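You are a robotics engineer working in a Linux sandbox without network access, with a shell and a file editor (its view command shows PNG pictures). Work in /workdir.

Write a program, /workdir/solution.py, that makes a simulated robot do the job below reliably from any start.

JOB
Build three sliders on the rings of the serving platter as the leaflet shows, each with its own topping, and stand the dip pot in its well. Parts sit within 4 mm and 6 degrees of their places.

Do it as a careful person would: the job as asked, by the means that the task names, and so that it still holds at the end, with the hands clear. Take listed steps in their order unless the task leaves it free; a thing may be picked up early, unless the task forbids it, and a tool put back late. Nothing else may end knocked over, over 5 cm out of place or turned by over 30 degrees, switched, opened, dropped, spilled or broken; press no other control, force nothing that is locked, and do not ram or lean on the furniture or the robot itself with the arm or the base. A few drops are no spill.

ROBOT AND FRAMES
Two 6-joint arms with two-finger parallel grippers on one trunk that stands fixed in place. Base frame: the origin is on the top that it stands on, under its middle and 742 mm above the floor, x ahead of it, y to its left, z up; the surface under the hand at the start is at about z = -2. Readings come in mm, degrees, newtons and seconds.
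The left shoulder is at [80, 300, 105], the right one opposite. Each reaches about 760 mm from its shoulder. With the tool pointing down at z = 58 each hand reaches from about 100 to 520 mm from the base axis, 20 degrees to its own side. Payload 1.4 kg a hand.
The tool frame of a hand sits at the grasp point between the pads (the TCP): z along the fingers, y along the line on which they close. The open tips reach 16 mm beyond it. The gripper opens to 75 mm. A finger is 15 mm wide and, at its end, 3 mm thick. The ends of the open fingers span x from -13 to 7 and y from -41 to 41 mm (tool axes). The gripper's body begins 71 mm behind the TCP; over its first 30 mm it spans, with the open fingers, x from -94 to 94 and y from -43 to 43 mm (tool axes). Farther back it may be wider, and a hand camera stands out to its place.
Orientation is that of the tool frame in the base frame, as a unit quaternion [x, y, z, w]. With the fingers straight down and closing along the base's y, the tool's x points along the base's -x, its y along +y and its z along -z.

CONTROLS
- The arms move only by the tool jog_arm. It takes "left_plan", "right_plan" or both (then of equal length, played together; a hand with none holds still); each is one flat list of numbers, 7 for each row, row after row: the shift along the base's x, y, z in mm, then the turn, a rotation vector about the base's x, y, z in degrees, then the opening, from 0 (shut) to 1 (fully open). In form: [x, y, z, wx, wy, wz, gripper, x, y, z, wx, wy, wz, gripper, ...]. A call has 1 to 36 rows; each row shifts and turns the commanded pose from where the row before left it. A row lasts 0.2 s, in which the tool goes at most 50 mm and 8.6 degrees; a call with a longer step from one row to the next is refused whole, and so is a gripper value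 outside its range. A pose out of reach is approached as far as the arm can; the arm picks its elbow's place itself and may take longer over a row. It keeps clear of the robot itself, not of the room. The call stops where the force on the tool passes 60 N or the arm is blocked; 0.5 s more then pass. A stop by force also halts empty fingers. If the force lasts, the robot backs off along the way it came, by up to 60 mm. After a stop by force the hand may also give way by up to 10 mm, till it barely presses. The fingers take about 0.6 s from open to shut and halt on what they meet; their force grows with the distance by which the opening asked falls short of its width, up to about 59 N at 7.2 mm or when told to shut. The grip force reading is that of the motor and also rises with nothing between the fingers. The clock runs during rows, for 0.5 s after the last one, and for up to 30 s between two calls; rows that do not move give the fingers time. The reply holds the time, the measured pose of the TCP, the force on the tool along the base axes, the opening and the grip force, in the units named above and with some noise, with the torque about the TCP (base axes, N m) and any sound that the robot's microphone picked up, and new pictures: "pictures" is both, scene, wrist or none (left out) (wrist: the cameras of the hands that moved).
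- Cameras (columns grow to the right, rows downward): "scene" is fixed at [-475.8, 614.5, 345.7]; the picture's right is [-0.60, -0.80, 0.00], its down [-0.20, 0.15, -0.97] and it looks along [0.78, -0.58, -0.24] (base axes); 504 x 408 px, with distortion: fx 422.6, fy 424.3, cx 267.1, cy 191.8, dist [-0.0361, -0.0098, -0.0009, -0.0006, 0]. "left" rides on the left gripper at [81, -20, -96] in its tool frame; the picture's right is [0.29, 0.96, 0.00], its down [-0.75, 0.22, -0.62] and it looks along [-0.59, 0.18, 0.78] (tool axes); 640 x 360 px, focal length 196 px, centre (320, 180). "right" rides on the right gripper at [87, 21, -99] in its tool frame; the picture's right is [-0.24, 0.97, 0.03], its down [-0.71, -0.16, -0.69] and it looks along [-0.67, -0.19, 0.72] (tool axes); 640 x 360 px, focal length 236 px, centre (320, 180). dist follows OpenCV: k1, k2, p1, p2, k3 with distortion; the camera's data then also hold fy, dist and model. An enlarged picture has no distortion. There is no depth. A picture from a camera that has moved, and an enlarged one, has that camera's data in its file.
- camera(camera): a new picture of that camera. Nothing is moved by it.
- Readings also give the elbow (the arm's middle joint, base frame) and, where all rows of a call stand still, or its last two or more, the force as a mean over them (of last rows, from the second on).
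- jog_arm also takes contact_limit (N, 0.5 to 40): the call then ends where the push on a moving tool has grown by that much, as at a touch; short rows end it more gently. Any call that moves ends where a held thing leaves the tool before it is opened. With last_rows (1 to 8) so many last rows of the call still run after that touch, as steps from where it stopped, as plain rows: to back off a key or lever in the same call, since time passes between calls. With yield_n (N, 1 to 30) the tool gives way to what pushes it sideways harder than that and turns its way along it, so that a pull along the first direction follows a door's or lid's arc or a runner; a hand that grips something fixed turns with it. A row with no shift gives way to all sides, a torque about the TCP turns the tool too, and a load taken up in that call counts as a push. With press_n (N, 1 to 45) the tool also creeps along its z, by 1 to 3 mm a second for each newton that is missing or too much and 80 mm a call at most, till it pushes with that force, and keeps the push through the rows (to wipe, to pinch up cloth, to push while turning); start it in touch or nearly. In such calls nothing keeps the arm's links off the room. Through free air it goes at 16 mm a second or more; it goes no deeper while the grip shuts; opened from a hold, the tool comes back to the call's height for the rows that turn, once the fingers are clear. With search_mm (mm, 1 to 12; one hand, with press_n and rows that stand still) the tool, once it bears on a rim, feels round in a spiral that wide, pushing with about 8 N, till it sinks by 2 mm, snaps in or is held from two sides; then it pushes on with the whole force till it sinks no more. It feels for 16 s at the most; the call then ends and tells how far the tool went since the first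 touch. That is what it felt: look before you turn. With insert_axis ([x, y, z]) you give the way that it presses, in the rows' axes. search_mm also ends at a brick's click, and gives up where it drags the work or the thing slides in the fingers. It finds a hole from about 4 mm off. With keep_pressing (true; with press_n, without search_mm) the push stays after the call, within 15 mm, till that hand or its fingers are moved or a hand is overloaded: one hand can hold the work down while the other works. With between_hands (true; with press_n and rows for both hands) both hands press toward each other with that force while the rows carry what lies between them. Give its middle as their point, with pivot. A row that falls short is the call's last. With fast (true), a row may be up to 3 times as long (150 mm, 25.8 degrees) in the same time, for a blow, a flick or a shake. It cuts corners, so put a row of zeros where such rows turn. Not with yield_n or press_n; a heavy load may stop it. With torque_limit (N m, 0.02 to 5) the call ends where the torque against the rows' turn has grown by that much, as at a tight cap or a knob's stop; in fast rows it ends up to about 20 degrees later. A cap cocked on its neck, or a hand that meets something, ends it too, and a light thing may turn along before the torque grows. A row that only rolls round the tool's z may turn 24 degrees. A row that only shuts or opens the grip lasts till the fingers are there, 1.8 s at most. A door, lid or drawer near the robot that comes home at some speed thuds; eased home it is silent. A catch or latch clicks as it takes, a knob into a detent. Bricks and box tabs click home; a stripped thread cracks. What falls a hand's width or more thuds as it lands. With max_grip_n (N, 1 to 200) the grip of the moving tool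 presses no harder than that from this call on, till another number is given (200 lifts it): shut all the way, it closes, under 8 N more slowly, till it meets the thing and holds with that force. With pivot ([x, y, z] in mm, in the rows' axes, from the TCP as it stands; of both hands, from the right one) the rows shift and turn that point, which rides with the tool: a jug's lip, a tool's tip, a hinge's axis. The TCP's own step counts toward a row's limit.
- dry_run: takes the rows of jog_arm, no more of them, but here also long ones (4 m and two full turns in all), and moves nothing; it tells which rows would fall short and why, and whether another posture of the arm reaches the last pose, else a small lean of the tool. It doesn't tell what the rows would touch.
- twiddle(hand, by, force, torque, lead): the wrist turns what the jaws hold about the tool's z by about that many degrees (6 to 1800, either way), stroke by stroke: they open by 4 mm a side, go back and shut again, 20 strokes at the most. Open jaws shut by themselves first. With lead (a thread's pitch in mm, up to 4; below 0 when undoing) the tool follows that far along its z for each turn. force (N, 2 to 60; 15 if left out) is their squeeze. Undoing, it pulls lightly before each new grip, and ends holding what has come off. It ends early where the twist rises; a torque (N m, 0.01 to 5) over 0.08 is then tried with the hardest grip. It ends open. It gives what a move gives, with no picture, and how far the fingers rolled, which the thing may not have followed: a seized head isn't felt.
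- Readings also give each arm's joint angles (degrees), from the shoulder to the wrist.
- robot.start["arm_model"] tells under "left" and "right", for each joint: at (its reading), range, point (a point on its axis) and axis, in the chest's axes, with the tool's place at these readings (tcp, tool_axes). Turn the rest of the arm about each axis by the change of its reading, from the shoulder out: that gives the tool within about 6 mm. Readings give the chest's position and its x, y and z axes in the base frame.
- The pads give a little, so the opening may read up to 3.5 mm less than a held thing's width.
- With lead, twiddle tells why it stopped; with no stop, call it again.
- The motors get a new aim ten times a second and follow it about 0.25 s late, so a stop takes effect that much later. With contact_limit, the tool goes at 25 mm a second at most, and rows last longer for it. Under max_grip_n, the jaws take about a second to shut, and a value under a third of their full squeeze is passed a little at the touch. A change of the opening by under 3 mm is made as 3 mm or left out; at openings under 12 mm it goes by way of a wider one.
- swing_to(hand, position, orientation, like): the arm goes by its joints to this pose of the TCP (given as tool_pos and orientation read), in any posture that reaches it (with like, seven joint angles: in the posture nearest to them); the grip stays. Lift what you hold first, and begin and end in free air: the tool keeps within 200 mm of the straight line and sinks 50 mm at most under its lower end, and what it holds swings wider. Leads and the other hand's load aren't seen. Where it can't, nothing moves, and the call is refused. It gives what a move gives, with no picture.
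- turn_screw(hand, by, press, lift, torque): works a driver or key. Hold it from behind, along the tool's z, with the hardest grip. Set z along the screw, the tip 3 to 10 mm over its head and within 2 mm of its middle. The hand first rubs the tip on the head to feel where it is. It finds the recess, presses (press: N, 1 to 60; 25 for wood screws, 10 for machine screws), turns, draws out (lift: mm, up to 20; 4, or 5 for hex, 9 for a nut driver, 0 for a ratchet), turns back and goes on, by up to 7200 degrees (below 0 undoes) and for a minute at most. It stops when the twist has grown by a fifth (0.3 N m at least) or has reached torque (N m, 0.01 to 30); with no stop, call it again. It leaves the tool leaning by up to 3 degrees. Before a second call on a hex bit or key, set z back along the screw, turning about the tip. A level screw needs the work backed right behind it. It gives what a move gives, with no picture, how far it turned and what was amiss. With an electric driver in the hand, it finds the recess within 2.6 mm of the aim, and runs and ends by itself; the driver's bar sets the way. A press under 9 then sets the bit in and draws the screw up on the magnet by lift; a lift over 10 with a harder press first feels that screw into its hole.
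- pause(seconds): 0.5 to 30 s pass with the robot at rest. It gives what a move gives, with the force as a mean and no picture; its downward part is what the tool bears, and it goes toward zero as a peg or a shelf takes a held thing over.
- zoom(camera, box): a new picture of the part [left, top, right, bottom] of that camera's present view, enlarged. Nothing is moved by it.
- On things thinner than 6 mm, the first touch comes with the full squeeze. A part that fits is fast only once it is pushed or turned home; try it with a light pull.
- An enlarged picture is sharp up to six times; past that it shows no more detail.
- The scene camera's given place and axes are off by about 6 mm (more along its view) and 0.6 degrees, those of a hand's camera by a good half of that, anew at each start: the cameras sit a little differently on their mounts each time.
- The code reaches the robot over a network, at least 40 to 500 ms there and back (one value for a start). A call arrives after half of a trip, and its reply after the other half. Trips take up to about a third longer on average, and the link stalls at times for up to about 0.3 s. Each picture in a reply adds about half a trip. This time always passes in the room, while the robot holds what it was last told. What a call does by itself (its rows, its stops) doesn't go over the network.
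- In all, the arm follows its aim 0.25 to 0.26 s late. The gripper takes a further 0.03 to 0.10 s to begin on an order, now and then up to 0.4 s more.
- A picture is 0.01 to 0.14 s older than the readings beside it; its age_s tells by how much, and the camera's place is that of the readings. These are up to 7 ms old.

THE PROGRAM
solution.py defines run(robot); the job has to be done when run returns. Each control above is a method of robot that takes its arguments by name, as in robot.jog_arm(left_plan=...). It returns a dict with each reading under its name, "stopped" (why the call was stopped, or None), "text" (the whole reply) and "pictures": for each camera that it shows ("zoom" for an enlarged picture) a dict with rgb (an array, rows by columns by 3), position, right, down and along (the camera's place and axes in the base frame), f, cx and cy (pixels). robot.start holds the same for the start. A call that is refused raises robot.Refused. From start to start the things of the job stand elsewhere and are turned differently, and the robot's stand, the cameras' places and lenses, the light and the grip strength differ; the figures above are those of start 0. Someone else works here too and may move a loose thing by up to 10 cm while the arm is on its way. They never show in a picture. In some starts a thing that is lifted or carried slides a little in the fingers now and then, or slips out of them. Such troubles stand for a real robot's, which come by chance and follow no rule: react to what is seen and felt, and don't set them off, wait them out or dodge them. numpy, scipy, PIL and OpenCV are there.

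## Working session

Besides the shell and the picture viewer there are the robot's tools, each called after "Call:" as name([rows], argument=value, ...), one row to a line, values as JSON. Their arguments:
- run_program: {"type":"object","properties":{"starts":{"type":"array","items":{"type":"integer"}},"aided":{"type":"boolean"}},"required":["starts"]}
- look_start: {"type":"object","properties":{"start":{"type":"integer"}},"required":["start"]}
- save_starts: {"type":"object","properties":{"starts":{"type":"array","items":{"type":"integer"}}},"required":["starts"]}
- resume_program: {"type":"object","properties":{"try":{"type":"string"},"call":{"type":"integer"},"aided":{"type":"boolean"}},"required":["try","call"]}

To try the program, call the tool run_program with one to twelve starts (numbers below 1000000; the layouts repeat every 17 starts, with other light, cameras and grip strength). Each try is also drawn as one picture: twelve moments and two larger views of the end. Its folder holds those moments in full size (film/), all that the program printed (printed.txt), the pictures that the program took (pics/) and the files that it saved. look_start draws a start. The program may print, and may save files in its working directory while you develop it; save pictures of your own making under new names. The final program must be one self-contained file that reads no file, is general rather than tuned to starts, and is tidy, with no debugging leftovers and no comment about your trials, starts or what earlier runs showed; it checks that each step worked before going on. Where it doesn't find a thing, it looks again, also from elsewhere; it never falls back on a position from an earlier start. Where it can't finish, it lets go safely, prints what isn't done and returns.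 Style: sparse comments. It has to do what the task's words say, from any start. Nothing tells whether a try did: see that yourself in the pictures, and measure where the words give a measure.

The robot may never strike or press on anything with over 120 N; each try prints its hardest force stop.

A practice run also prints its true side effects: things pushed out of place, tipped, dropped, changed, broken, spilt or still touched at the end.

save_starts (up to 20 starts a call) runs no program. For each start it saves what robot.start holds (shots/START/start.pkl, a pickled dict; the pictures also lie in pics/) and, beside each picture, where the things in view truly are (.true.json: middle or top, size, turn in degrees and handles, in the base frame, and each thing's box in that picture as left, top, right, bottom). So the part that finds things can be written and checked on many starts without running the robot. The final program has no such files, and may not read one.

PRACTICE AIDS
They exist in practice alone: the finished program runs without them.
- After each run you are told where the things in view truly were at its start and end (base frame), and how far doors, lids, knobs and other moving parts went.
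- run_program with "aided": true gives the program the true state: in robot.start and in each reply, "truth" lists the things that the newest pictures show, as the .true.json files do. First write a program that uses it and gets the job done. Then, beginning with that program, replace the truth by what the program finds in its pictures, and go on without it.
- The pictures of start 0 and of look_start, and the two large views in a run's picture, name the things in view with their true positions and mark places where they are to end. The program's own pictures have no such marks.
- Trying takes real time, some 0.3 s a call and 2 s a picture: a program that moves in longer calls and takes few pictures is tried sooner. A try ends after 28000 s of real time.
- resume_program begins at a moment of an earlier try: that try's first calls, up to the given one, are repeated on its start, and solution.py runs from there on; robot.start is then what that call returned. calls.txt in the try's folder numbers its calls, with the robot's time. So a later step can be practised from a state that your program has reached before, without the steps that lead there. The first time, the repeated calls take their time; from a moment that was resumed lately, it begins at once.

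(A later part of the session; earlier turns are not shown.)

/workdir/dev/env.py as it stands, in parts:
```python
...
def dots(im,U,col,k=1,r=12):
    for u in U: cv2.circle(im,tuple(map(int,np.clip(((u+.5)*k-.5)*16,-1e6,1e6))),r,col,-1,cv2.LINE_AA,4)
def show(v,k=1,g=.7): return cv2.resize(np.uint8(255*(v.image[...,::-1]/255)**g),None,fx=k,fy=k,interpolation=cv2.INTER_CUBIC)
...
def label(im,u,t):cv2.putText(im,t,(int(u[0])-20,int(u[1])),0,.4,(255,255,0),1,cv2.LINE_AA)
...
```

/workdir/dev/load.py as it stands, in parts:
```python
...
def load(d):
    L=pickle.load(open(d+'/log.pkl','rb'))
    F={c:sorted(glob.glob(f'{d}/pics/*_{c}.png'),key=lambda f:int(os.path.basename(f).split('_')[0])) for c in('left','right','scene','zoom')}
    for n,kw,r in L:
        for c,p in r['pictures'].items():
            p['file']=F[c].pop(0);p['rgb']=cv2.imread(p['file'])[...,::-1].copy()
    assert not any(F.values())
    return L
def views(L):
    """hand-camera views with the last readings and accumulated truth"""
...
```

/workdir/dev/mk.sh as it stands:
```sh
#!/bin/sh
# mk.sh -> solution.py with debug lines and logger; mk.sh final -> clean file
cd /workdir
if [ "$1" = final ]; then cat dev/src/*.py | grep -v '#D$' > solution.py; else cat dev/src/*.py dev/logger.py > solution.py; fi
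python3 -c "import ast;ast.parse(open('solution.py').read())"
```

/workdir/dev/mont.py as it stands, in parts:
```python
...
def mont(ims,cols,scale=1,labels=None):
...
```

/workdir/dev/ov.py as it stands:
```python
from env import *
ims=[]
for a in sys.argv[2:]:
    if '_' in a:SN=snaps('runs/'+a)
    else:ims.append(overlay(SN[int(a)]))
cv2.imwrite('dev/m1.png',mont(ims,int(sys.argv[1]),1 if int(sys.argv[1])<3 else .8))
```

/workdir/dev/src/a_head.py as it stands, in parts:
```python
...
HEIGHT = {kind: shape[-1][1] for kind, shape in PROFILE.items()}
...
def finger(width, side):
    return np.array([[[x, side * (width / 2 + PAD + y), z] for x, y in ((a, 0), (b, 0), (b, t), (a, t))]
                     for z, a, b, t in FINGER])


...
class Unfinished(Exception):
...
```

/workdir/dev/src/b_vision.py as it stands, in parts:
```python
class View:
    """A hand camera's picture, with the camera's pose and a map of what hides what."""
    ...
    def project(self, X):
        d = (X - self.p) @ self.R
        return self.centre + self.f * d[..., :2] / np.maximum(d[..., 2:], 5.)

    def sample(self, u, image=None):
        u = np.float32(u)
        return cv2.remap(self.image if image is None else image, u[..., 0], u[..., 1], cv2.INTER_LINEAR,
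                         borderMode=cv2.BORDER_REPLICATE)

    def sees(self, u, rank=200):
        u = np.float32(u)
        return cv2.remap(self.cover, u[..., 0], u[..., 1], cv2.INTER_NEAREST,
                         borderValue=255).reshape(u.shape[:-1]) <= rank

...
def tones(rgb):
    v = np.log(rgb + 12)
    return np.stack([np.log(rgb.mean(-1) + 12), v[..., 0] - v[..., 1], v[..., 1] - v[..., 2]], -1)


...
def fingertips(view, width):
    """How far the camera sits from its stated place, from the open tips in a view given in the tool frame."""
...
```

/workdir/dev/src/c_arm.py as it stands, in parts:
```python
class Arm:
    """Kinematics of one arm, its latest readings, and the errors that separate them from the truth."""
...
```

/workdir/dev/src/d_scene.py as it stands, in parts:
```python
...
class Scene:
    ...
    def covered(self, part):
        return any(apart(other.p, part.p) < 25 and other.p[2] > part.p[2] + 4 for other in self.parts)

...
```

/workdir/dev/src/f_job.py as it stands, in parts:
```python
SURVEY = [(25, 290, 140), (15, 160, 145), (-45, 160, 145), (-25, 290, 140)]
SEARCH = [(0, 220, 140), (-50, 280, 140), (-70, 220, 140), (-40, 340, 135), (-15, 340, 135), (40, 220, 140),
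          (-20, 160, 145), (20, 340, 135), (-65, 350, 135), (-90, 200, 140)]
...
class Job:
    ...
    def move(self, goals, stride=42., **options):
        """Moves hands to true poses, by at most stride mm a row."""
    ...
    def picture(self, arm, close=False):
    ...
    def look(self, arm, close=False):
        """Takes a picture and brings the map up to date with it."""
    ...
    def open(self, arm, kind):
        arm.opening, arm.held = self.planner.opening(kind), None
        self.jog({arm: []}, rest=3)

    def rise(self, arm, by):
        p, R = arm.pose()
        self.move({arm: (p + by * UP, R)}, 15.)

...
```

```bash
cd /workdir && cat runs/013_start1/out.txt; sed -n 38,130p runs/013_start0/out.txt; cat runs/013_start0/printed.txt | tail -5
```

```text
   tips left [ 2.9 -5.3 -4.6] 0.0
   tips right [-0.4 -4.1 -2.5] 0.65
   tips left [ 2.9 -4.9 -3.6] 0.0
   tips right [-0.4 -4.1 -2.5] 0.57
   tips left [ 2.6 -5.6 -5.6] 0.25
   tips right [-0.4 -4.1 -2.4] 0.67
   tips left [ 2.4 -5.4 -5.2] 0.39
   tips right [-0.3 -4.1 -2.4] 0.62
   tips left [ 2.8 -5.1 -4.2] 0.0
   tips right [-0.4 -4.1 -2.5] 0.6
Not done: the left camera does not show the fingertips
      lower [-1.2 -1.1  0.8] [-0.3  0.1  0. ]
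      lower [ 0.6 -1.6  1.1] [ 0.1 -0.1 -0.2]
   release dip pot [ 0.6 -1.6  1.4]
   look 20 False ['pat', 'bot', 'bot', 'top', 'dip', 'pla'] absent [] [-0.9  0.3 -0. ] 0.9393
   placed dip pot [-0.5  0.5  0. ]
PLAN bottom bun 2 left [212.7 450.8   5.3] tilt 0 turn 10 cost 0.0 None
      travel [ 207.5 -403.2  145. ] [ 1.2 -2.3  1.8] 61.0
      travel [211.5 449.2  60.8] [-0.5 -2.2  1.2] 65.9
   look 21 False ['bot', 'bot', 'pat', 'pat'] absent [] [ 0.1 -0.3 -0.1] 0.939
      lower [ 0.3 -0.9  3.9] [ 0.  -0.2  0.1]
   look 22 True ['bot'] absent [] [0.  0.1 0.1] 0.9391
      lower [0.5 0.2 3.9] [ 0.  -0.1  0.3]
      lower [-0.2 -0.2 -0.1] [ 0.  -0.1  0.3]
   look 23 True ['bot'] absent [] [ 0.1 -0.   0.1] 0.9394
   grasp bottom bun [ 0.1 -0.4  0. ]
   !! stopped in row 4 (left hand): the held thing left the tool; the commanded pose is now the measured one []
   width bottom bun -7.1 1.1
   look 24 True ['bot'] absent [] [-0.  -0.   0.2] 0.9398
   held [-4.4 -0.  18.3] 0.9684
   look 25 True [] absent [] [0. 0. 0.] 0.9398
   held [-4.  -0.3 19.6] [ 2.3 -2.4 -0. ] 1.0 47.4
      travel [210.7 448.8  79.8] [ 1.2  0.7 -0.2] 47.4
      travel [346.1  24.8  77.8] [-1.  -2.1  2.6] 47.4
      travel [346.1  24.8  57.4] [-2.   1.  -0.2] 47.4
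   look 26 False ['top', 'tom', 'pin', 'dip', 'pla'] absent [] [ 0.4 -0.   0.1] 0.9385
   look 27 True ['pla'] absent [] [-0.1  0.1 -0.2] 0.9391
   held [-3.7 -0.2 19.2] [ 1.7 -2.2  0. ] 1.0 47.4
      lower [1.4 2.  3.9] [ 0.8 -0.8  0.2]
      lower [ 1.2 -2.5  3.2] [-0.3 -0.1 -0.1]
      lower [-1.5  2.   0.5] [ 0.2  0.6 -0. ]
      lower [-1.  -0.1  0.4] [ 0.1  0.3 -0.2]
   look 28 False ['top', 'pin', 'dip', 'pla'] absent [] [ 0.3  0.1 -0.1] 0.9385
   look 29 True ['pla'] absent [] [ 0.   0.2 -0.4] 0.9388
   held [-3.6 -0.2 19. ] [ 0.1  0.  -0. ] 1.0 47.4
      lower [ 0.4 -0.1  1.4] [ 0.1 -0.  -0.3]
      lower [0.1 0.9 0.2] [ 0.2  0.2 -0.2]
   release bottom bun [0.1 0.9 0.5]
   shifted bottom bun [-0.2 -1.   9.3] 156.7575279476401
   look 30 False ['top', 'tom', 'pin', 'dip', 'pla', 'bot'] absent [] [ 0.1 -0.5 -0.2] 0.9382
   placed bottom bun [-7.8  3.6  0.1]
PLAN bottom bun 2 left [340.5  28.3  18.8] tilt 0 turn 0 cost 0.0 None
      travel [339.1  29.7  74.3] [-2.6  0.3  2.6] 66.2
   shifted bottom bun [-1.1 -0.6 10.4] 168.86939254774458
   look 31 False ['tom', 'pin', 'dip', 'pla', 'bot'] absent [] [0.  0.8 0.2] 0.9383
      lower [ 0.3 -0.2  3.8] [-0.4  0.   0.4]
   shifted bottom bun [-0.4 -0.6  8. ] 152.459029771059
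   look 32 True ['bot'] absent [] [ 0.  -0.  -0.4] 0.9379
      lower [ 0.  -0.5  6.2] [-0.3 -0.5 -0. ]
      lower [ 0.1 -0.1  1.4] [ 0.1 -0.2 -0.2]
      lower [-0.   1.  -1.2] [ 0.1 -0.1  0.1]
   shifted bottom bun [-0.3  0.2  5.8] 138.6866787403797
   look 33 True ['bot'] absent [] [-0.  -0.  -0.5] 0.9373
   grasp bottom bun [ 0.3  0.8 -1.6]
   !! stopped in row 4 (left hand): the held thing left the tool; the commanded pose is now the measured one []
   width bottom bun -9.3 2.6
   shifted bottom bun [-0.3  0.2  4.5] 139.19677905913326
   look 34 True ['bot'] absent [] [-0.   0.  -0.3] 0.9368
   held [-1.7 -2.  17.9] 1.0167
   look 35 True [] absent [] [0. 0. 0.] 0.9369
   held [-13.4   0.2  23.8] [ 3.  -6.4  0. ] 0.88 47.4
      travel [337.3  29.7  60. ] [0.3 0.3 0.5] 47.4
      travel [339.7  32.7  62.8] [2.  0.  3.5] 47.4
   look 36 False ['tom', 'pin', 'dip', 'pla'] absent [] [ 0.7 -0.2  0.5] 0.9368
   look 37 True ['pla'] absent [] [ 0.2 -0.1  0.2] 0.9369
   held [-10.9   0.3  21.4] [-2.   3.4 -0. ] 0.87 47.4
      lower [-3.5  0.2  1.7] [-0.4  1.8 -0.8]
      lower [0.3 0.1 0.8] [ 0.   0.  -0.2]
   look 38 False ['top', 'tom', 'pin', 'dip', 'pla'] absent [] [0.2 0.5 0.5] 0.9373
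   look 39 True [] absent [] [0. 0. 0.] 0.9373
   held [-12.8   0.2  23.1] [ 2.4 -4.4  0. ] 0.9 47.4
      lower [ 2.9 -0.6  4.1] [ 0.3 -1.5  1. ]
      lower [-0.4 -0.2 -0.6] [ 0.2  0.  -0. ]
      lower [-0.4 -0.3  1.8] [ 0.1  0.1 -0.1]
      lower [-2.   1.6 -2.4] [0.1 0.7 0.2]
      lower [-0.2 -1.2 -1.6] [-0.3  0.2 -0. ]
   release bottom bun [-0.2 -1.2 -1.3]
   shifted bottom bun [-0.2 -0.4  8. ] 164.25029658276839
   look 40 False ['tom', 'pin', 'dip', 'pla', 'bot'] absent [] [-0.1 -0.4 -0.4] 0.9372
   placed bottom bun [-6.9  4.2  0.2]
PLAN bottom bun 2 left [341.4  28.2  18.6] tilt 0 turn 0 cost 0.0 None
      travel [339.9  29.6  74.1] [-2.3  0.4  2.1] 66.6
   shifted bottom bun [-1.3 -0.7  9.7] 168.84329287776026
   look 41 False ['tom', 'pin', 'dip', 'pla', 'bot'] absent [] [-0.7  0.1  0.1] 0.9372
      lower [0.5 1.  2.9] [ 0.2 -0.1  0.3]
   shifted bottom bun [ 0.1 -0.6  4.4] 156.41478678597207
   look 42 True ['bot'] absent [] [-0.   0.  -0.3] 0.9371
      lower [ 0.4 -0.8  7.1] [-0.2 -0.7  0.1]
      lower [-0.1  0.7 -0.9] [0.2 0.1 0.2]
   look 43 True ['bot'] absent [] [ 0.1 -0.2 -0.2] 0.9369
   grasp bottom bun [ 0.   0.2 -0.9]
   !! stopped in row 4 (left hand): the held thing left the tool; the commanded pose is now the measured one []
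   width bottom bun -8.1 0.7
   shifted bottom bun [-0.4  0.1  6. ] 135.68749330576895
bun [-9.4  2.5  0.6]
Not done: the bottom bun does not come to lie in its place
```

```bash
cd /workdir && export OMP_NUM_THREADS=1 OPENBLAS_NUM_THREADS=1 && python3 dev/ov.py 3 013_start0 23 24 25 29 30 31 32 33 35
```

```text
(no output)
```

View /workdir/dev/m1.png

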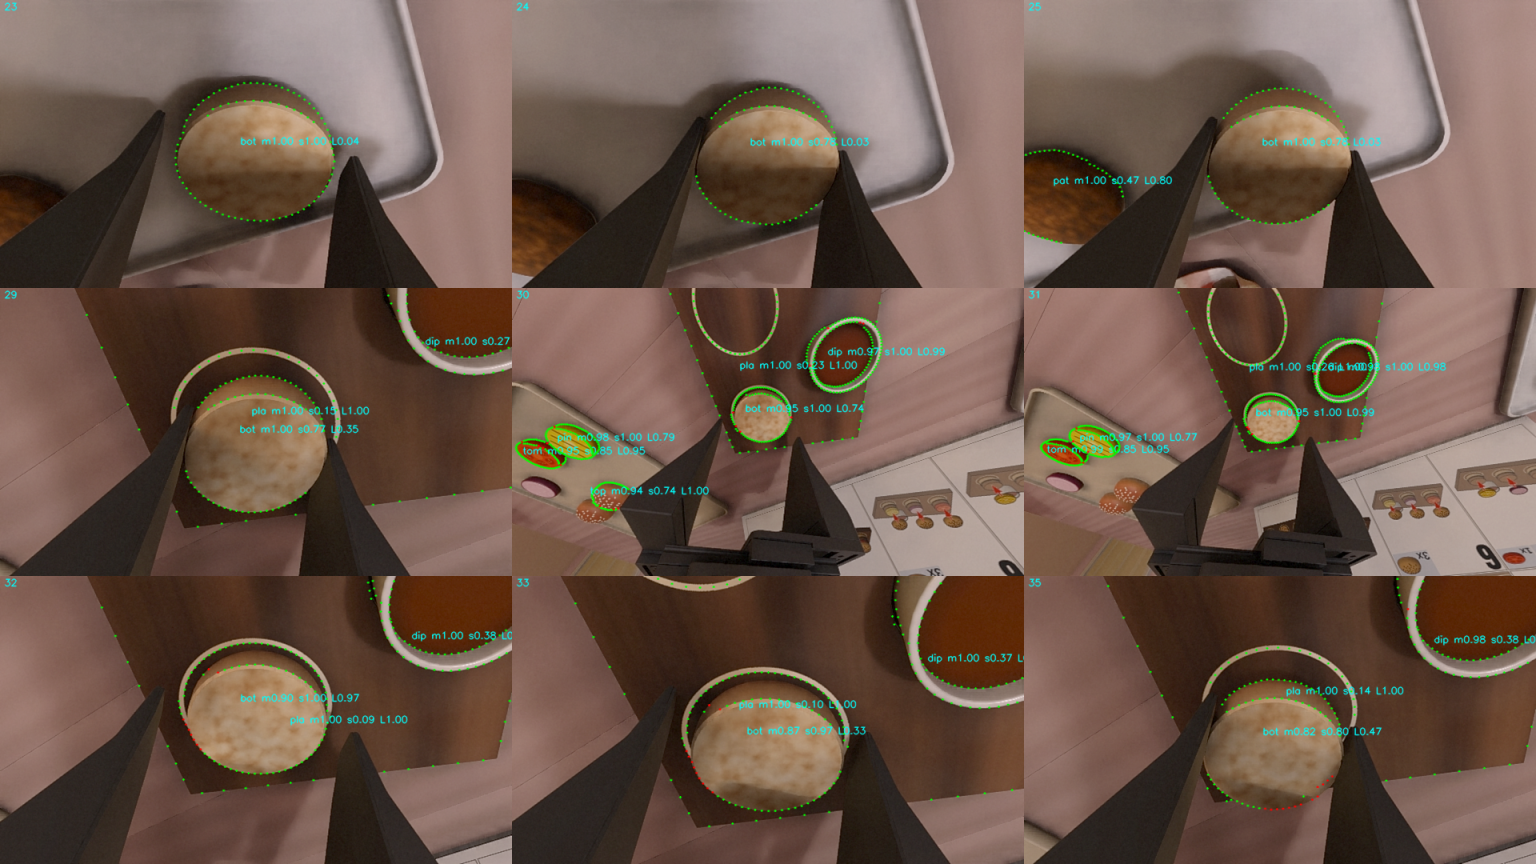

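```bash
cd /workdir && python3 - <<'E'
import pickle
L=pickle.load(open('/workdir/runs/013_start0/log.pkl','rb'))
last=None
for i,(n,kw,r) in enumerate(L):
    if 'max_grip_n' in kw: print(i,'GRIP',r['left_grip_width'],r['left_gripper_force'],r['stopped'] and 'stopped')
    if r['pictures'] and r.get('truth'):
        b=[t for t in r['truth'] if t['name']=='bottom bun' and abs(t['centre'][1]-366)>5 and abs(t['centre'][1]-291)>5]
        if b:
            d={k:v for k,v in b[0].items() if k not in('box','name','boxes')}
            if d!=last and i<125:print(i,d)
            last=d
print(L[45][2]['text'])
E
cat runs/013_start0/printed.txt; head -50 runs/013_start0/calls.txt | tail -8
```

```text
0 {'centre': [213.0, 454.0, 9.0], 'size': [54.0, 54.0, 15.0], 'yaw': -145.0, 'tilt': 0, 'foot_top_z': [1.0, 16.0]}
20 GRIP 0.0 40.1 None
51 GRIP 47.4 1.1 stopped
52 {'centre': [212.0, 454.0, 9.0], 'size': [54.0, 54.0, 15.0], 'yaw': -145.0, 'tilt': 0, 'foot_top_z': [1.0, 16.0]}
54 {'centre': [212.0, 454.0, 27.0], 'size': [54.0, 54.0, 15.0], 'yaw': -145.0, 'tilt': 0, 'foot_top_z': [20.0, 35.0]}
58 {'centre': [350.0, 26.0, 42.0], 'size': [54.0, 54.0, 15.0], 'yaw': 116.0, 'tilt': 4, 'foot_top_z': [32.0, 52.0]}
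64 {'centre': [349.0, 26.0, 27.0], 'size': [54.0, 54.0, 15.0], 'yaw': 116.0, 'tilt': 5, 'foot_top_z': [16.0, 38.0]}
70 {'centre': [348.0, 27.0, 22.0], 'size': [54.0, 54.0, 15.0], 'yaw': 121.0, 'tilt': 0, 'foot_top_z': [14.0, 29.0]}
79 GRIP 45.1 2.6 stopped
80 {'centre': [347.0, 25.0, 22.0], 'size': [54.0, 54.0, 15.0], 'yaw': 121.0, 'tilt': 0, 'foot_top_z': [14.0, 29.0]}
82 {'centre': [347.0, 25.0, 37.0], 'size': [54.0, 54.0, 15.0], 'yaw': 121.0, 'tilt': 0, 'foot_top_z': [29.0, 45.0]}
85 {'centre': [350.0, 28.0, 51.0], 'size': [54.0, 54.0, 15.0], 'yaw': 121.0, 'tilt': 6, 'foot_top_z': [40.0, 61.0]}
89 {'centre': [349.0, 26.0, 29.0], 'size': [54.0, 54.0, 15.0], 'yaw': 121.0, 'tilt': 2, 'foot_top_z': [21.0, 38.0]}
90 {'centre': [349.0, 26.0, 30.0], 'size': [54.0, 54.0, 15.0], 'yaw': 121.0, 'tilt': 2, 'foot_top_z': [21.0, 38.0]}
98 {'centre': [349.0, 26.0, 22.0], 'size': [54.0, 54.0, 15.0], 'yaw': 121.0, 'tilt': 0, 'foot_top_z': [14.0, 29.0]}
106 GRIP 46.2 0.7 stopped
107 {'centre': [349.0, 24.0, 22.0], 'size': [54.0, 54.0, 15.0], 'yaw': 121.0, 'tilt': 0, 'foot_top_z': [14.0, 29.0]}
109 {'centre': [348.0, 25.0, 38.0], 'size': [54.0, 54.0, 15.0], 'yaw': 121.0, 'tilt': 0, 'foot_top_z': [30.0, 45.0]}
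112 {'centre': [371.0, 13.0, 27.0], 'size': [54.0, 54.0, 15.0], 'yaw': 121.0, 'tilt': 8, 'foot_top_z': [14.0, 40.0]}
116 {'centre': [345.0, 27.0, 28.0], 'size': [54.0, 54.0, 15.0], 'yaw': 121.0, 'tilt': 3, 'foot_top_z': [19.0, 38.0]}
117 {'centre': [345.0, 27.0, 28.0], 'size': [54.0, 54.0, 15.0], 'yaw': 121.0, 'tilt': 3, 'foot_top_z': [19.0, 37.0]}
121 {'centre': [345.0, 26.0, 22.0], 'size': [54.0, 54.0, 15.0], 'yaw': 121.0, 'tilt': 0, 'foot_top_z': [14.0, 29.0]}
129 GRIP 47.4 0.0 stopped
153 GRIP 47.7 0.2 stopped
178 GRIP 48.1 16.9 None
202 GRIP 47.0 0.5 None
226 GRIP 48.5 0.2 None
taken
bun [-9.4  2.5  0.6]
Not done: the bottom bun does not come to lie in its place

43 79.6 s jog_arm
44 81.3 s jog_arm
45 81.5 s camera
46 83.3 s jog_arm
47 83.5 s zoom
48 85.4 s jog_arm
49 86.5 s jog_arm
50 86.7 s zoom
```

```bash
cd /workdir && export OMP_NUM_THREADS=1 OPENBLAS_NUM_THREADS=1 && cat dev/load.py dev/mont.py && cat > dev/tips.py <<'E'
from env import *
L=load(sys.argv[1]);ims=[]
A={n:Arm(n,L[0][2]) for n in('left','right')}
for n,kw,r in L[1:16]:
    if n=='zoom' and kw['camera']==sys.argv[2]:
        a=A[kw['camera']];v=View(r['pictures']['zoom']);v.p,v.R=a.stated_eye,a.eye_axes
        s,sc=fingertips(v,a.width);im=show(v,1);v.p=v.p+s
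        for side in(-1,1):dots(im,v.project(finger(a.width,side)[:2].reshape(-1,3)),(0,255,0))
        label(im,(30,20),f'{s} {sc:.2f} w{a.width}');ims.append(im)
cv2.imwrite('dev/m1.png',mont(ims[:4],2,1))
E
python3 dev/tips.py runs/013_start1 left
```

```text
import pickle,glob,cv2,numpy as np,os
def load(d):
    L=pickle.load(open(d+'/log.pkl','rb'))
    F={c:sorted(glob.glob(f'{d}/pics/*_{c}.png'),key=lambda f:int(os.path.basename(f).split('_')[0])) for c in('left','right','scene','zoom')}
    for n,kw,r in L:
        for c,p in r['pictures'].items():
            p['file']=F[c].pop(0);p['rgb']=cv2.imread(p['file'])[...,::-1].copy()
    assert not any(F.values())
    return L
def views(L):
    """hand-camera views with the last readings and accumulated truth"""
    last=None;out=[]
    for n,kw,r in L:
        if 'time' in r:last=r
        for c,p in r['pictures'].items():
            h=kw['camera'] if c=='zoom' else c
            out.append(dict(hand=h,pic=p,read=last,truth=r.get('truth'),zoom=c=='zoom',call=n))
    return out
DATA=sorted(glob.glob('/workdir/runs/00[78]_start*'))
import sys,cv2,numpy as np
def mont(ims,cols,scale=1,labels=None):
    h=max(i.shape[0] for i in ims);w=max(i.shape[1] for i in ims)
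    rows=(len(ims)+cols-1)//cols
    o=np.zeros((rows*h,cols*w,3),np.uint8)
    for k,i in enumerate(ims):
        r,c=divmod(k,cols);o[r*h:r*h+i.shape[0],c*w:c*w+i.shape[1]]=i
        if labels: cv2.putText(o,str(labels[k]),(c*w+4,r*h+18),0,0.6,(0,255,255),2)
    if scale!=1:o=cv2.resize(o,None,fx=scale,fy=scale,interpolation=cv2.INTER_AREA if scale<1 else cv2.INTER_CUBIC)
    return o
if __name__=='__main__':
    out,cols,sc=sys.argv[1],int(sys.argv[2]),float(sys.argv[3])
    fs=sys.argv[4:]
    cv2.imwrite(out,mont([cv2.imread(f) for f in fs],cols,sc,[f[-32:-4] for f in fs]))
```

View /workdir/dev/m1.png

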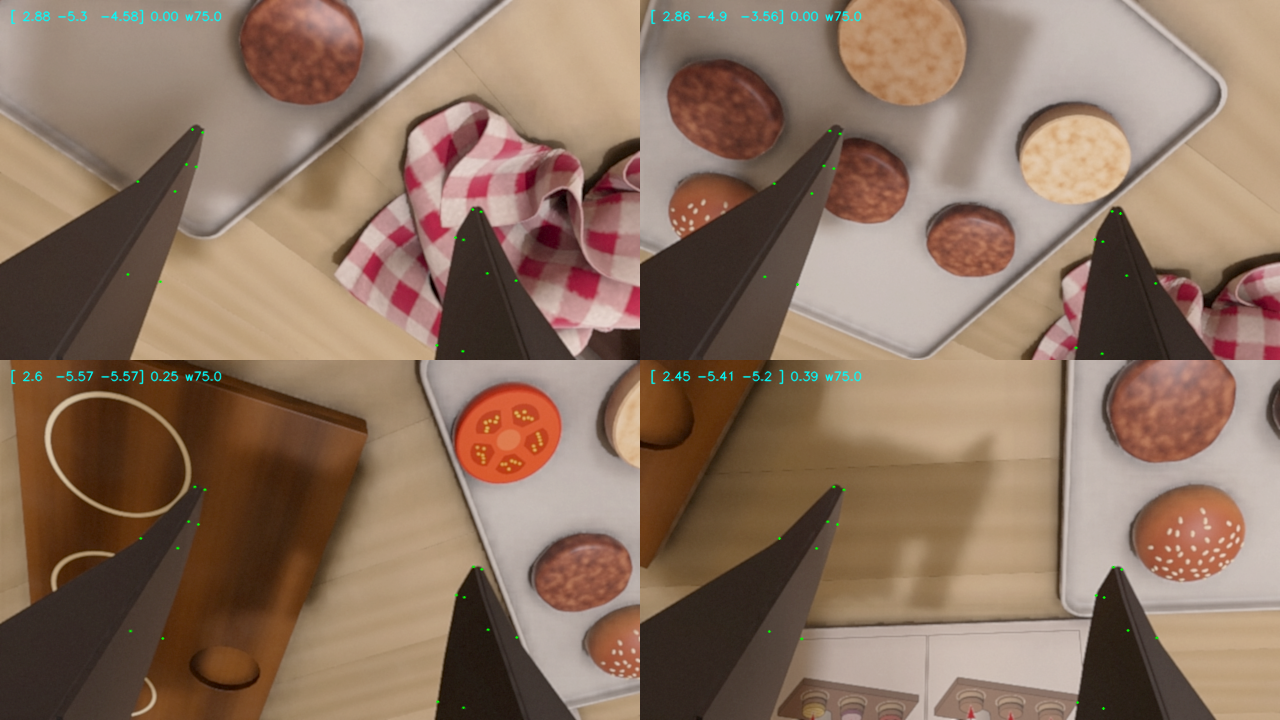

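```bash
cd /workdir && export OMP_NUM_THREADS=1 OPENBLAS_NUM_THREADS=1 && python3 - <<'E'
import sys;sys.path.insert(0,'dev');from ed import sub
sub('b','''def fingertips(view, width):
    """How far the camera sits from its stated place, from the open tips in a view given in the tool frame."""
    blurred = cv2.GaussianBlur(np.log(view.image.max(2) + 12), (0, 0), 1)
    slope = np.dstack([cv2.Sobel(blurred, -1, 1, 0), cv2.Sobel(blurred, -1, 0, 1)]) / 8
''','''def fingertips(views, width):
    """How far the camera sits from its stated place, from the open tips in views given in the tool frame."""
    slope = 0
    for view in views:
        blurred = cv2.GaussianBlur(np.log(view.image.max(2) + 12), (0, 0), 1)
        slope += np.dstack([cv2.Sobel(blurred, -1, 1, 0), cv2.Sobel(blurred, -1, 0, 1)]) / 8 / len(views)
''')
sub('b',"    return result.x, min(scores) * (abs(result.fun).max() < 3 and norm(result.x) < 22)","    print('      tip residual', result.fun, np.round(scores, 2).tolist())  #D\n    return result.x, min(scores) * (abs(result.fun).max() < 7 and norm(result.x) < 22)")
sub('f','''        shifts = {arm: [] for arm in self.arms}
        for station in SURVEY + SEARCH[:1]:
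            self.move({arm: arm.station(*station) for arm in self.arms}, rest=2)
            for arm in self.arms:
                view = View(self.picture(arm, close=True))
                view.p, view.R = arm.stated_eye, arm.eye_axes
                shift, score = fingertips(view, arm.width)
                print('   tips', arm.name, shift, round(score, 2))  #D
                if score > 0.4:
                    shifts[arm].append(shift)
            if all(len(found) >= 2 for found in shifts.values()):
                break
        for arm, found in shifts.items():
            if not found:
                raise Unfinished(f'the {arm.name} camera does not show the fingertips')
            arm.eye = arm.stated_eye + np.median(found, 0)
''','''        views = {arm: [] for arm in self.arms}
        for station in reversed(SURVEY):
            self.move({arm: arm.station(*station) for arm in self.arms}, rest=2)
            for arm in self.arms:
                view = View(self.picture(arm, close=True))
                view.p, view.R = arm.stated_eye, arm.eye_axes
                views[arm].append(view)
        for arm in self.arms:
            shift, score = fingertips(views[arm], arm.width)
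            print('   tips', arm.name, shift, round(score, 2))  #D
            if score < 0.25:
                raise Unfinished(f'the {arm.name} camera does not show the fingertips')
            arm.eye = arm.stated_eye + shift
''')
E
cat > dev/tips.py <<'E'
from env import *
ims=[]
for d in sys.argv[1:]:
  L=load(d)
  for name in('left','right'):
    a=Arm(name,L[0][2]);V=[]
    for n,kw,r in L[1:16]:
        if n=='zoom' and kw['camera']==name:
            v=View(r['pictures']['zoom']);v.p,v.R=a.stated_eye,a.eye_axes;V.append(v)
    s,sc=fingertips(V,a.width);v.image=np.exp(np.mean([np.log(w.image+12) for w in V],0))-11;im=show(v,3);v.p=v.p+s
    print(d,name,s,sc,a.stated_eye)
    for side in(-1,1):
        U=v.project(finger(a.width,side)[:2].reshape(-1,3));dots(im,U,(0,255,0),3,25)
        x,y=np.int32(U[:4].mean(0)*3);ims.append(im[max(y-60,0):y+200,x-190:x+130])
cv2.imwrite('dev/m1.png',mont(ims,4,1))
E
python3 dev/tips.py runs/013_start1 runs/013_start0
```

```text
      tip residual [ 0.92 -3.3  -1.02  3.66] [0.36, 0.73]
runs/013_start1 left [ 2.87 -5.19 -4.27] 0.3584883996097002 [ 78.27 -16.21 -94.57]
      tip residual [-0.07 -0.52  0.06  0.49] [0.67, 0.69]
runs/013_start1 right [-0.4  -4.11 -2.49] 0.6696266173633567 [ 79.    17.31 -92.8 ]
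      tip residual [ 0.09 -0.39 -0.1   0.43] [0.55, 0.76]
runs/013_start0 left [5.67 1.18 1.33] 0.5458266710914962 [ 79.66 -20.17 -95.54]
      tip residual [ 0.21  1.12 -0.18 -1.01] [0.69, 0.7]
runs/013_start0 right [-1.47 -0.77 -5.54] 0.692470262882866 [ 86.59  20.88 -96.73]
```

View /workdir/dev/m1.png

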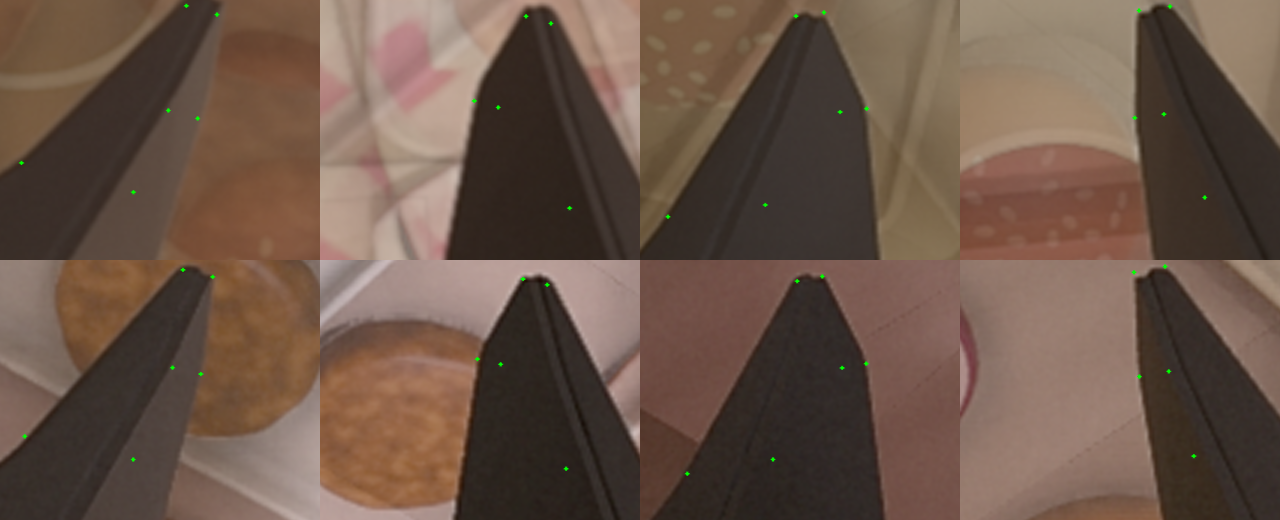

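```bash
cd /workdir && export OMP_NUM_THREADS=1 OPENBLAS_NUM_THREADS=1 && python3 - <<'E'
import sys;sys.path.insert(0,'dev');from ed import sub
sub('b','''def circles(view, z, centre, half, radii, least):''','''def directions(rgb, faint):
    """Per pixel, the direction of its edge as a doubled angle, near unit length where the edge is not faint."""
    smooth = cv2.GaussianBlur(tones(rgb), (0, 0), 1) * np.float32([1, 2.5, 2.5])
    gx, gy = cv2.Sobel(smooth, -1, 1, 0) / 8, cv2.Sobel(smooth, -1, 0, 1) / 8
    a, b = (gx * gx - gy * gy).sum(-1), (2 * gx * gy).sum(-1)
    return np.dstack([a, b]) / (np.hypot(a, b) + faint ** 2)[..., None]


def circles(view, z, centre, half, radii, least):''')
sub('b','''    plan = cv2.GaussianBlur(tones(view.sample(u)), (0, 0), 1) * np.float32([1, 2.5, 2.5])
    gx, gy = cv2.Sobel(plan, -1, 1, 0) / 8, cv2.Sobel(plan, -1, 0, 1) / 8
    a, b = (gx * gx - gy * gy).sum(-1), (2 * gx * gy).sum(-1)
    free = np.float32(view.sees(u))
    weight = free / (np.hypot(a, b) + 0.03 ** 2)
''','''    free = np.float32(view.sees(u))
    a, b = directions(view.sample(u), 0.03).transpose(2, 0, 1) * free
''')
sub('b',"cv2.filter2D(a * weight, -1, k * np.cos(angle)) + cv2.filter2D(b * weight, -1, k * np.sin(angle))","cv2.filter2D(a, -1, k * np.cos(angle)) + cv2.filter2D(b, -1, k * np.sin(angle))")
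sub('b','''    slope = 0
    for view in views:
        blurred = cv2.GaussianBlur(np.log(view.image.max(2) + 12), (0, 0), 1)
        slope += np.dstack([cv2.Sobel(blurred, -1, 1, 0), cv2.Sobel(blurred, -1, 0, 1)]) / 8 / len(views)
''','''    view, edges = views[0], np.mean([directions(view.image, 0.05) for view in views], 0)
''')
sub('b','''        points, normals = [], []
        for a, b in zip(hull, np.roll(hull, -1)):
            if min(a, b) < 4:
                d = u[b] - u[a]
                count = 16 if max(a, b) > 3 else int(norm(d) / 2) + 1
                n = np.array([d[1], -d[0]]) / norm(d)
                points += [u[a] + (i + 0.5) / count * d for i in range(count)]
                normals += [n * np.sign(n @ (u[a] - u.mean(0)))] * count
''','''        points, expected = [], []
        for a, b in zip(hull, np.roll(hull, -1)):
            if min(a, b) < 4:
                d = u[b] - u[a]
                count, angle = 16 if max(a, b) > 3 else int(norm(d) / 2) + 1, 2 * np.arctan2(-d[0], d[1])
                points += [u[a] + (i + 0.5) / count * d for i in range(count)]
                expected += [(np.cos(angle), np.sin(angle))] * count
''')
sub('b','''            g = view.sample(np.array(points) + shifts[:, None], slope)
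            score = ((g * normals).sum(2) / (norm(g, axis=2) + 0.12)).mean(1)
''','''            score = (view.sample(np.array(points) + shifts[:, None], edges) * expected).sum(2).mean(1)
''')
E
python3 dev/tips.py runs/013_start1 runs/013_start0
```

```text
      tip residual [-0.    0.02  0.   -0.02] [0.71, 0.9]
runs/013_start1 left [ 2.42 -5.43 -5.28] 0.708245768105485 [ 78.27 -16.21 -94.57]
      tip residual [-0.04 -0.35  0.04  0.33] [0.92, 0.9]
runs/013_start1 right [-0.27 -4.11 -2.47] 0.8992086773139459 [ 79.    17.31 -92.8 ]
      tip residual [-0.05  0.23  0.06 -0.26] [0.85, 0.91]
runs/013_start0 left [5.75 1.11 1.19] 0.8509964341870866 [ 79.66 -20.17 -95.54]
      tip residual [ 0.17  0.95 -0.16 -0.85] [0.93, 0.93]
runs/013_start0 right [-1.3  -0.77 -5.53] 0.9297270126243491 [ 86.59  20.88 -96.73]
```

View /workdir/dev/m1.png

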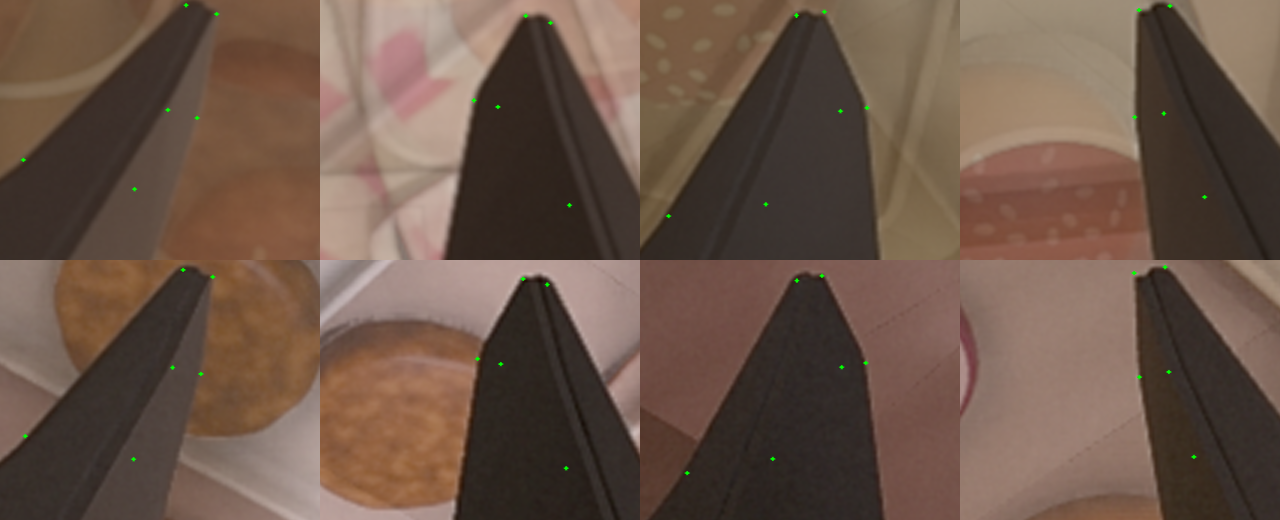

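```bash
cd /workdir && cp -r dev/src dev/src_bak1 && python3 - <<'E'
import sys;sys.path.insert(0,'dev');from ed import sub
sub('b',"abs(result.fun).max() < 7","abs(result.fun).max() < 5")
sub('f','''        self.rise(arm, HEIGHT[kind] + 16)
        if part not in self.look(arm).seen:
            scene.parts.remove(part)
            return None
''','''        part.place = 9 if plan.stop is None else None
        self.look(arm, True)
        self.rise(arm, HEIGHT[kind] + 16)
        self.look(arm)
        self.look(arm, True)
''')
sub('d',"[p for p in self.parts if not self.covered(p)]","[p for p in self.parts if not self.covered(p) and p.place is None]")
E
dev/mk.sh
```

```text
(no output)
```

Call:
run_program(starts=[0,1,2], aided=true)

```text
start 0: the program ran to its end; ended at 287 s after 222 calls; force stops 0; side effects: none; picture: runs/014_start0/film.png
truly, at the start (base frame, mm): serving platter middle [270.0, 80.0, 6.0], turned -17.0 degrees; bottom bun middle [213.0, 454.0, 9.0], turned -145.0 degrees; fried patty middle [320.0, 460.0, 8.0], turned -84.0 degrees; tomato slice middle [270.0, -280.0, 6.0], turned 22.0 degrees; sesame top bun middle [423.0, 320.0, 14.0], turned 149.0 degrees; bottom bun middle [204.0, 366.0, 9.0], turned 16.0 degrees; fried patty middle [328.0, 382.0, 8.0], turned -34.0 degrees; onion slice middle [308.0, -369.0, 6.0], turned -29.0 degrees; sesame top bun middle [375.0, -274.0, 14.0], turned -150.0 degrees; bottom bun middle [253.0, 291.0, 9.0], turned 72.0 degrees; fried patty middle [336.0, 304.0, 8.0], turned 16.0 degrees; pineapple slice middle [278.0, -215.0, 6.0], turned 21.0 degrees; sesame top bun middle [390.0, -349.0, 14.0], turned -59.0 degrees; dip pot middle [386.0, -179.0, 18.0], turned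 -52.0 degrees; cream tray middle [376.0, -276.0, 3.0], turned -79.0 degrees; white tray middle [314.0, 381.0, 3.0], turned -84.0 degrees
truly, at the end (base frame, mm): serving platter middle [270.0, 80.0, 6.0], turned -17.0 degrees; bottom bun middle [349.0, 25.0, 22.0], turned 116.0 degrees; fried patty middle [262.0, 50.0, 36.0], turned -166.0 degrees; tomato slice middle [270.0, -280.0, 6.0], turned 22.0 degrees; sesame top bun middle [423.0, 320.0, 14.0], turned 149.0 degrees; bottom bun middle [176.0, 79.0, 22.0], turned -108.0 degrees; fried patty middle [176.0, 77.0, 36.0], turned -114.0 degrees; onion slice middle [308.0, -369.0, 6.0], turned -29.0 degrees; sesame top bun middle [375.0, -274.0, 14.0], turned -150.0 degrees; bottom bun middle [264.0, 51.0, 22.0], turned -2.0 degrees; fried patty middle [350.0, 26.0, 36.0], turned -28.0 degrees; pineapple slice middle [278.0, -215.0, 6.0], turned 21.0 degrees; sesame top bun middle [390.0, -349.0, 14.0], turned -59.0 degrees; dip pot middle [325.0, 108.0, 26.0], turned -16.0 degrees; cream tray middle [376.0, -276.0, 3.0], turned -79.0 degrees; slider platter leaflet middle [607.0, 99.0, 130.0], turned -84.0 degrees
rn min(*gaps, leaflet.min())
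TypeError: 'numpy.float64' object is not iterable

start 1: the program ran to its end; ended at 296 s after 216 calls; force stops 0; side effects: none; picture: runs/014_start1/film.png
truly, at the start (base frame, mm): serving platter middle [251.0, 17.0, 2.0], turned -44.0 degrees; bottom bun middle [255.0, 424.0, 5.0], turned 77.0 degrees; fried patty middle [345.0, 416.0, 4.0], turned -91.0 degrees; tomato slice middle [233.0, 242.0, 2.0], turned -155.0 degrees; sesame top bun middle [419.0, 279.0, 11.0], turned 18.0 degrees; bottom bun middle [253.0, 317.0, 5.0], turned 155.0 degrees; fried patty middle [344.0, 337.0, 4.0], turned -41.0 degrees; onion slice middle [254.0, -417.0, 2.0], turned -42.0 degrees; sesame top bun middle [337.0, -340.0, 11.0], turned 169.0 degrees; bottom bun middle [237.0, -343.0, 5.0], turned -175.0 degrees; fried patty middle [342.0, 259.0, 4.0], turned 9.0 degrees; pineapple slice middle [260.0, -259.0, 2.0], turned 8.0 degrees; sesame top bun middle [338.0, -428.0, 11.0], turned -91.0 degrees; dip pot middle [372.0, -265.0, 15.0], turned 100.0 degrees; cream tray middle [341.0, -341.0, -2.0], turned -92.0 degrees; white tray middle [330.0, 338.0, -2.0], turned -91.0 degrees
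truly, at the end (base frame, mm): serving platter middle [251.0, 17.0, 2.0], turned -44.0 degrees; bottom bun middle [257.0, 423.0, 5.0], turned 77.0 degrees; fried patty middle [158.0, 62.0, 35.0], turned 179.0 degrees; tomato slice middle [233.0, 242.0, 2.0], turned -155.0 degrees; sesame top bun middle [419.0, 279.0, 11.0], turned 18.0 degrees; bottom bun middle [157.0, 64.0, 19.0], turned 62.0 degrees; fried patty middle [224.0, -7.0, 18.0], turned -109.0 degrees; onion slice middle [254.0, -417.0, 2.0], turned -42.0 degrees; sesame top bun middle [337.0, -340.0, 11.0], turned 169.0 degrees; bottom bun middle [304.0, -81.0, 19.0], turned -88.0 degrees; fried patty middle [301.0, -77.0, 34.0], turned -41.0 degrees; pineapple slice middle [260.0, -259.0, 2.0], turned 8.0 degrees; sesame top bun middle [338.0, -428.0, 11.0], turned -91.0 degrees; dip pot middle [319.0, 16.0, 23.0], turned 144.0 degrees; cream tray middle [341.0, -341.0, -2.0], turned -92.0 degrees; white tray middle [330.0, 338.0, -2.0], turned -91.0 degrees
rn min(*gaps, leaflet.min())
TypeError: 'numpy.float64' object is not iterable

start 2: the program ran to its end; ended at 326 s after 215 calls; force stops 0; side effects: sb heel2 broken; picture: runs/014_start2/film.png
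truly, at the start (base frame, mm): serving platter middle [297.0, -193.0, 3.0], turned -155.0 degrees; bottom bun middle [278.0, 200.0, 6.0], turned 159.0 degrees; fried patty middle [358.0, 218.0, 5.0], turned -88.0 degrees; tomato slice middle [272.0, 129.0, 3.0], turned 36.0 degrees; sesame top bun middle [357.0, -422.0, 11.0], turned 26.0 degrees; bottom bun middle [249.0, -494.0, 6.0], turned 180.0 degrees; fried patty middle [361.0, 134.0, 5.0], turned -38.0 degrees; onion slice middle [278.0, -582.0, 3.0], turned -38.0 degrees; sesame top bun middle [372.0, -520.0, 11.0], turned 52.0 degrees; bottom bun middle [245.0, 46.0, 6.0], turned -113.0 degrees; fried patty middle [363.0, 51.0, 5.0], turned 12.0 degrees; pineapple slice middle [273.0, -415.0, 3.0], turned 12.0 degrees; sesame top bun middle [450.0, 56.0, 11.0], turned 112.0 degrees; dip pot middle [357.0, -586.0, 15.0], turned 94.0 degrees; napkin middle [335.0, 400.0, 19.0], its own corners [[370.0, 447.0, -6.0], [211.0, 411.0, 2.0], [369.0, 332.0, 30.0], [459.0, 361.0, -4.0]], 21% lying open; cream tray middle [365.0, -496.0, 0.0], turned -88.0 degrees
truly, at the end (base frame, mm): serving platter middle [297.0, -193.0, 3.0], turned -155.0 degrees; bottom bun middle [283.0, -162.0, 19.0], turned 108.0 degrees; fried patty middle [284.0, -166.0, 34.0], turned -138.0 degrees; tomato slice middle [272.0, 129.0, 3.0], turned 36.0 degrees; sesame top bun middle [357.0, -422.0, 11.0], turned 26.0 degrees; bottom bun middle [198.0, -204.0, 19.0], turned -132.0 degrees; fried patty middle [371.0, -125.0, 34.0], turned -63.0 degrees; onion slice middle [278.0, -582.0, 3.0], turned -38.0 degrees; sesame top bun middle [372.0, -520.0, 11.0], turned 52.0 degrees; bottom bun middle [370.0, -124.0, 19.0], turned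 -164.0 degrees; fried patty middle [199.0, -206.0, 34.0], turned -34.0 degrees; pineapple slice middle [273.0, -415.0, 3.0], turned 12.0 degrees; sesame top bun middle [450.0, 56.0, 11.0], turned 112.0 degrees; dip pot middle [274.0, -252.0, 23.0], turned 179.0 degrees; cream tray middle [365.0, -496.0, 0.0], turned -88.0 degrees; slider platter leaflet middle [616.0, -173.0, 126.0], turned -88.0 degrees
rn min(*gaps, leaflet.min())
TypeError: 'numpy.float64' object is not iterable
```

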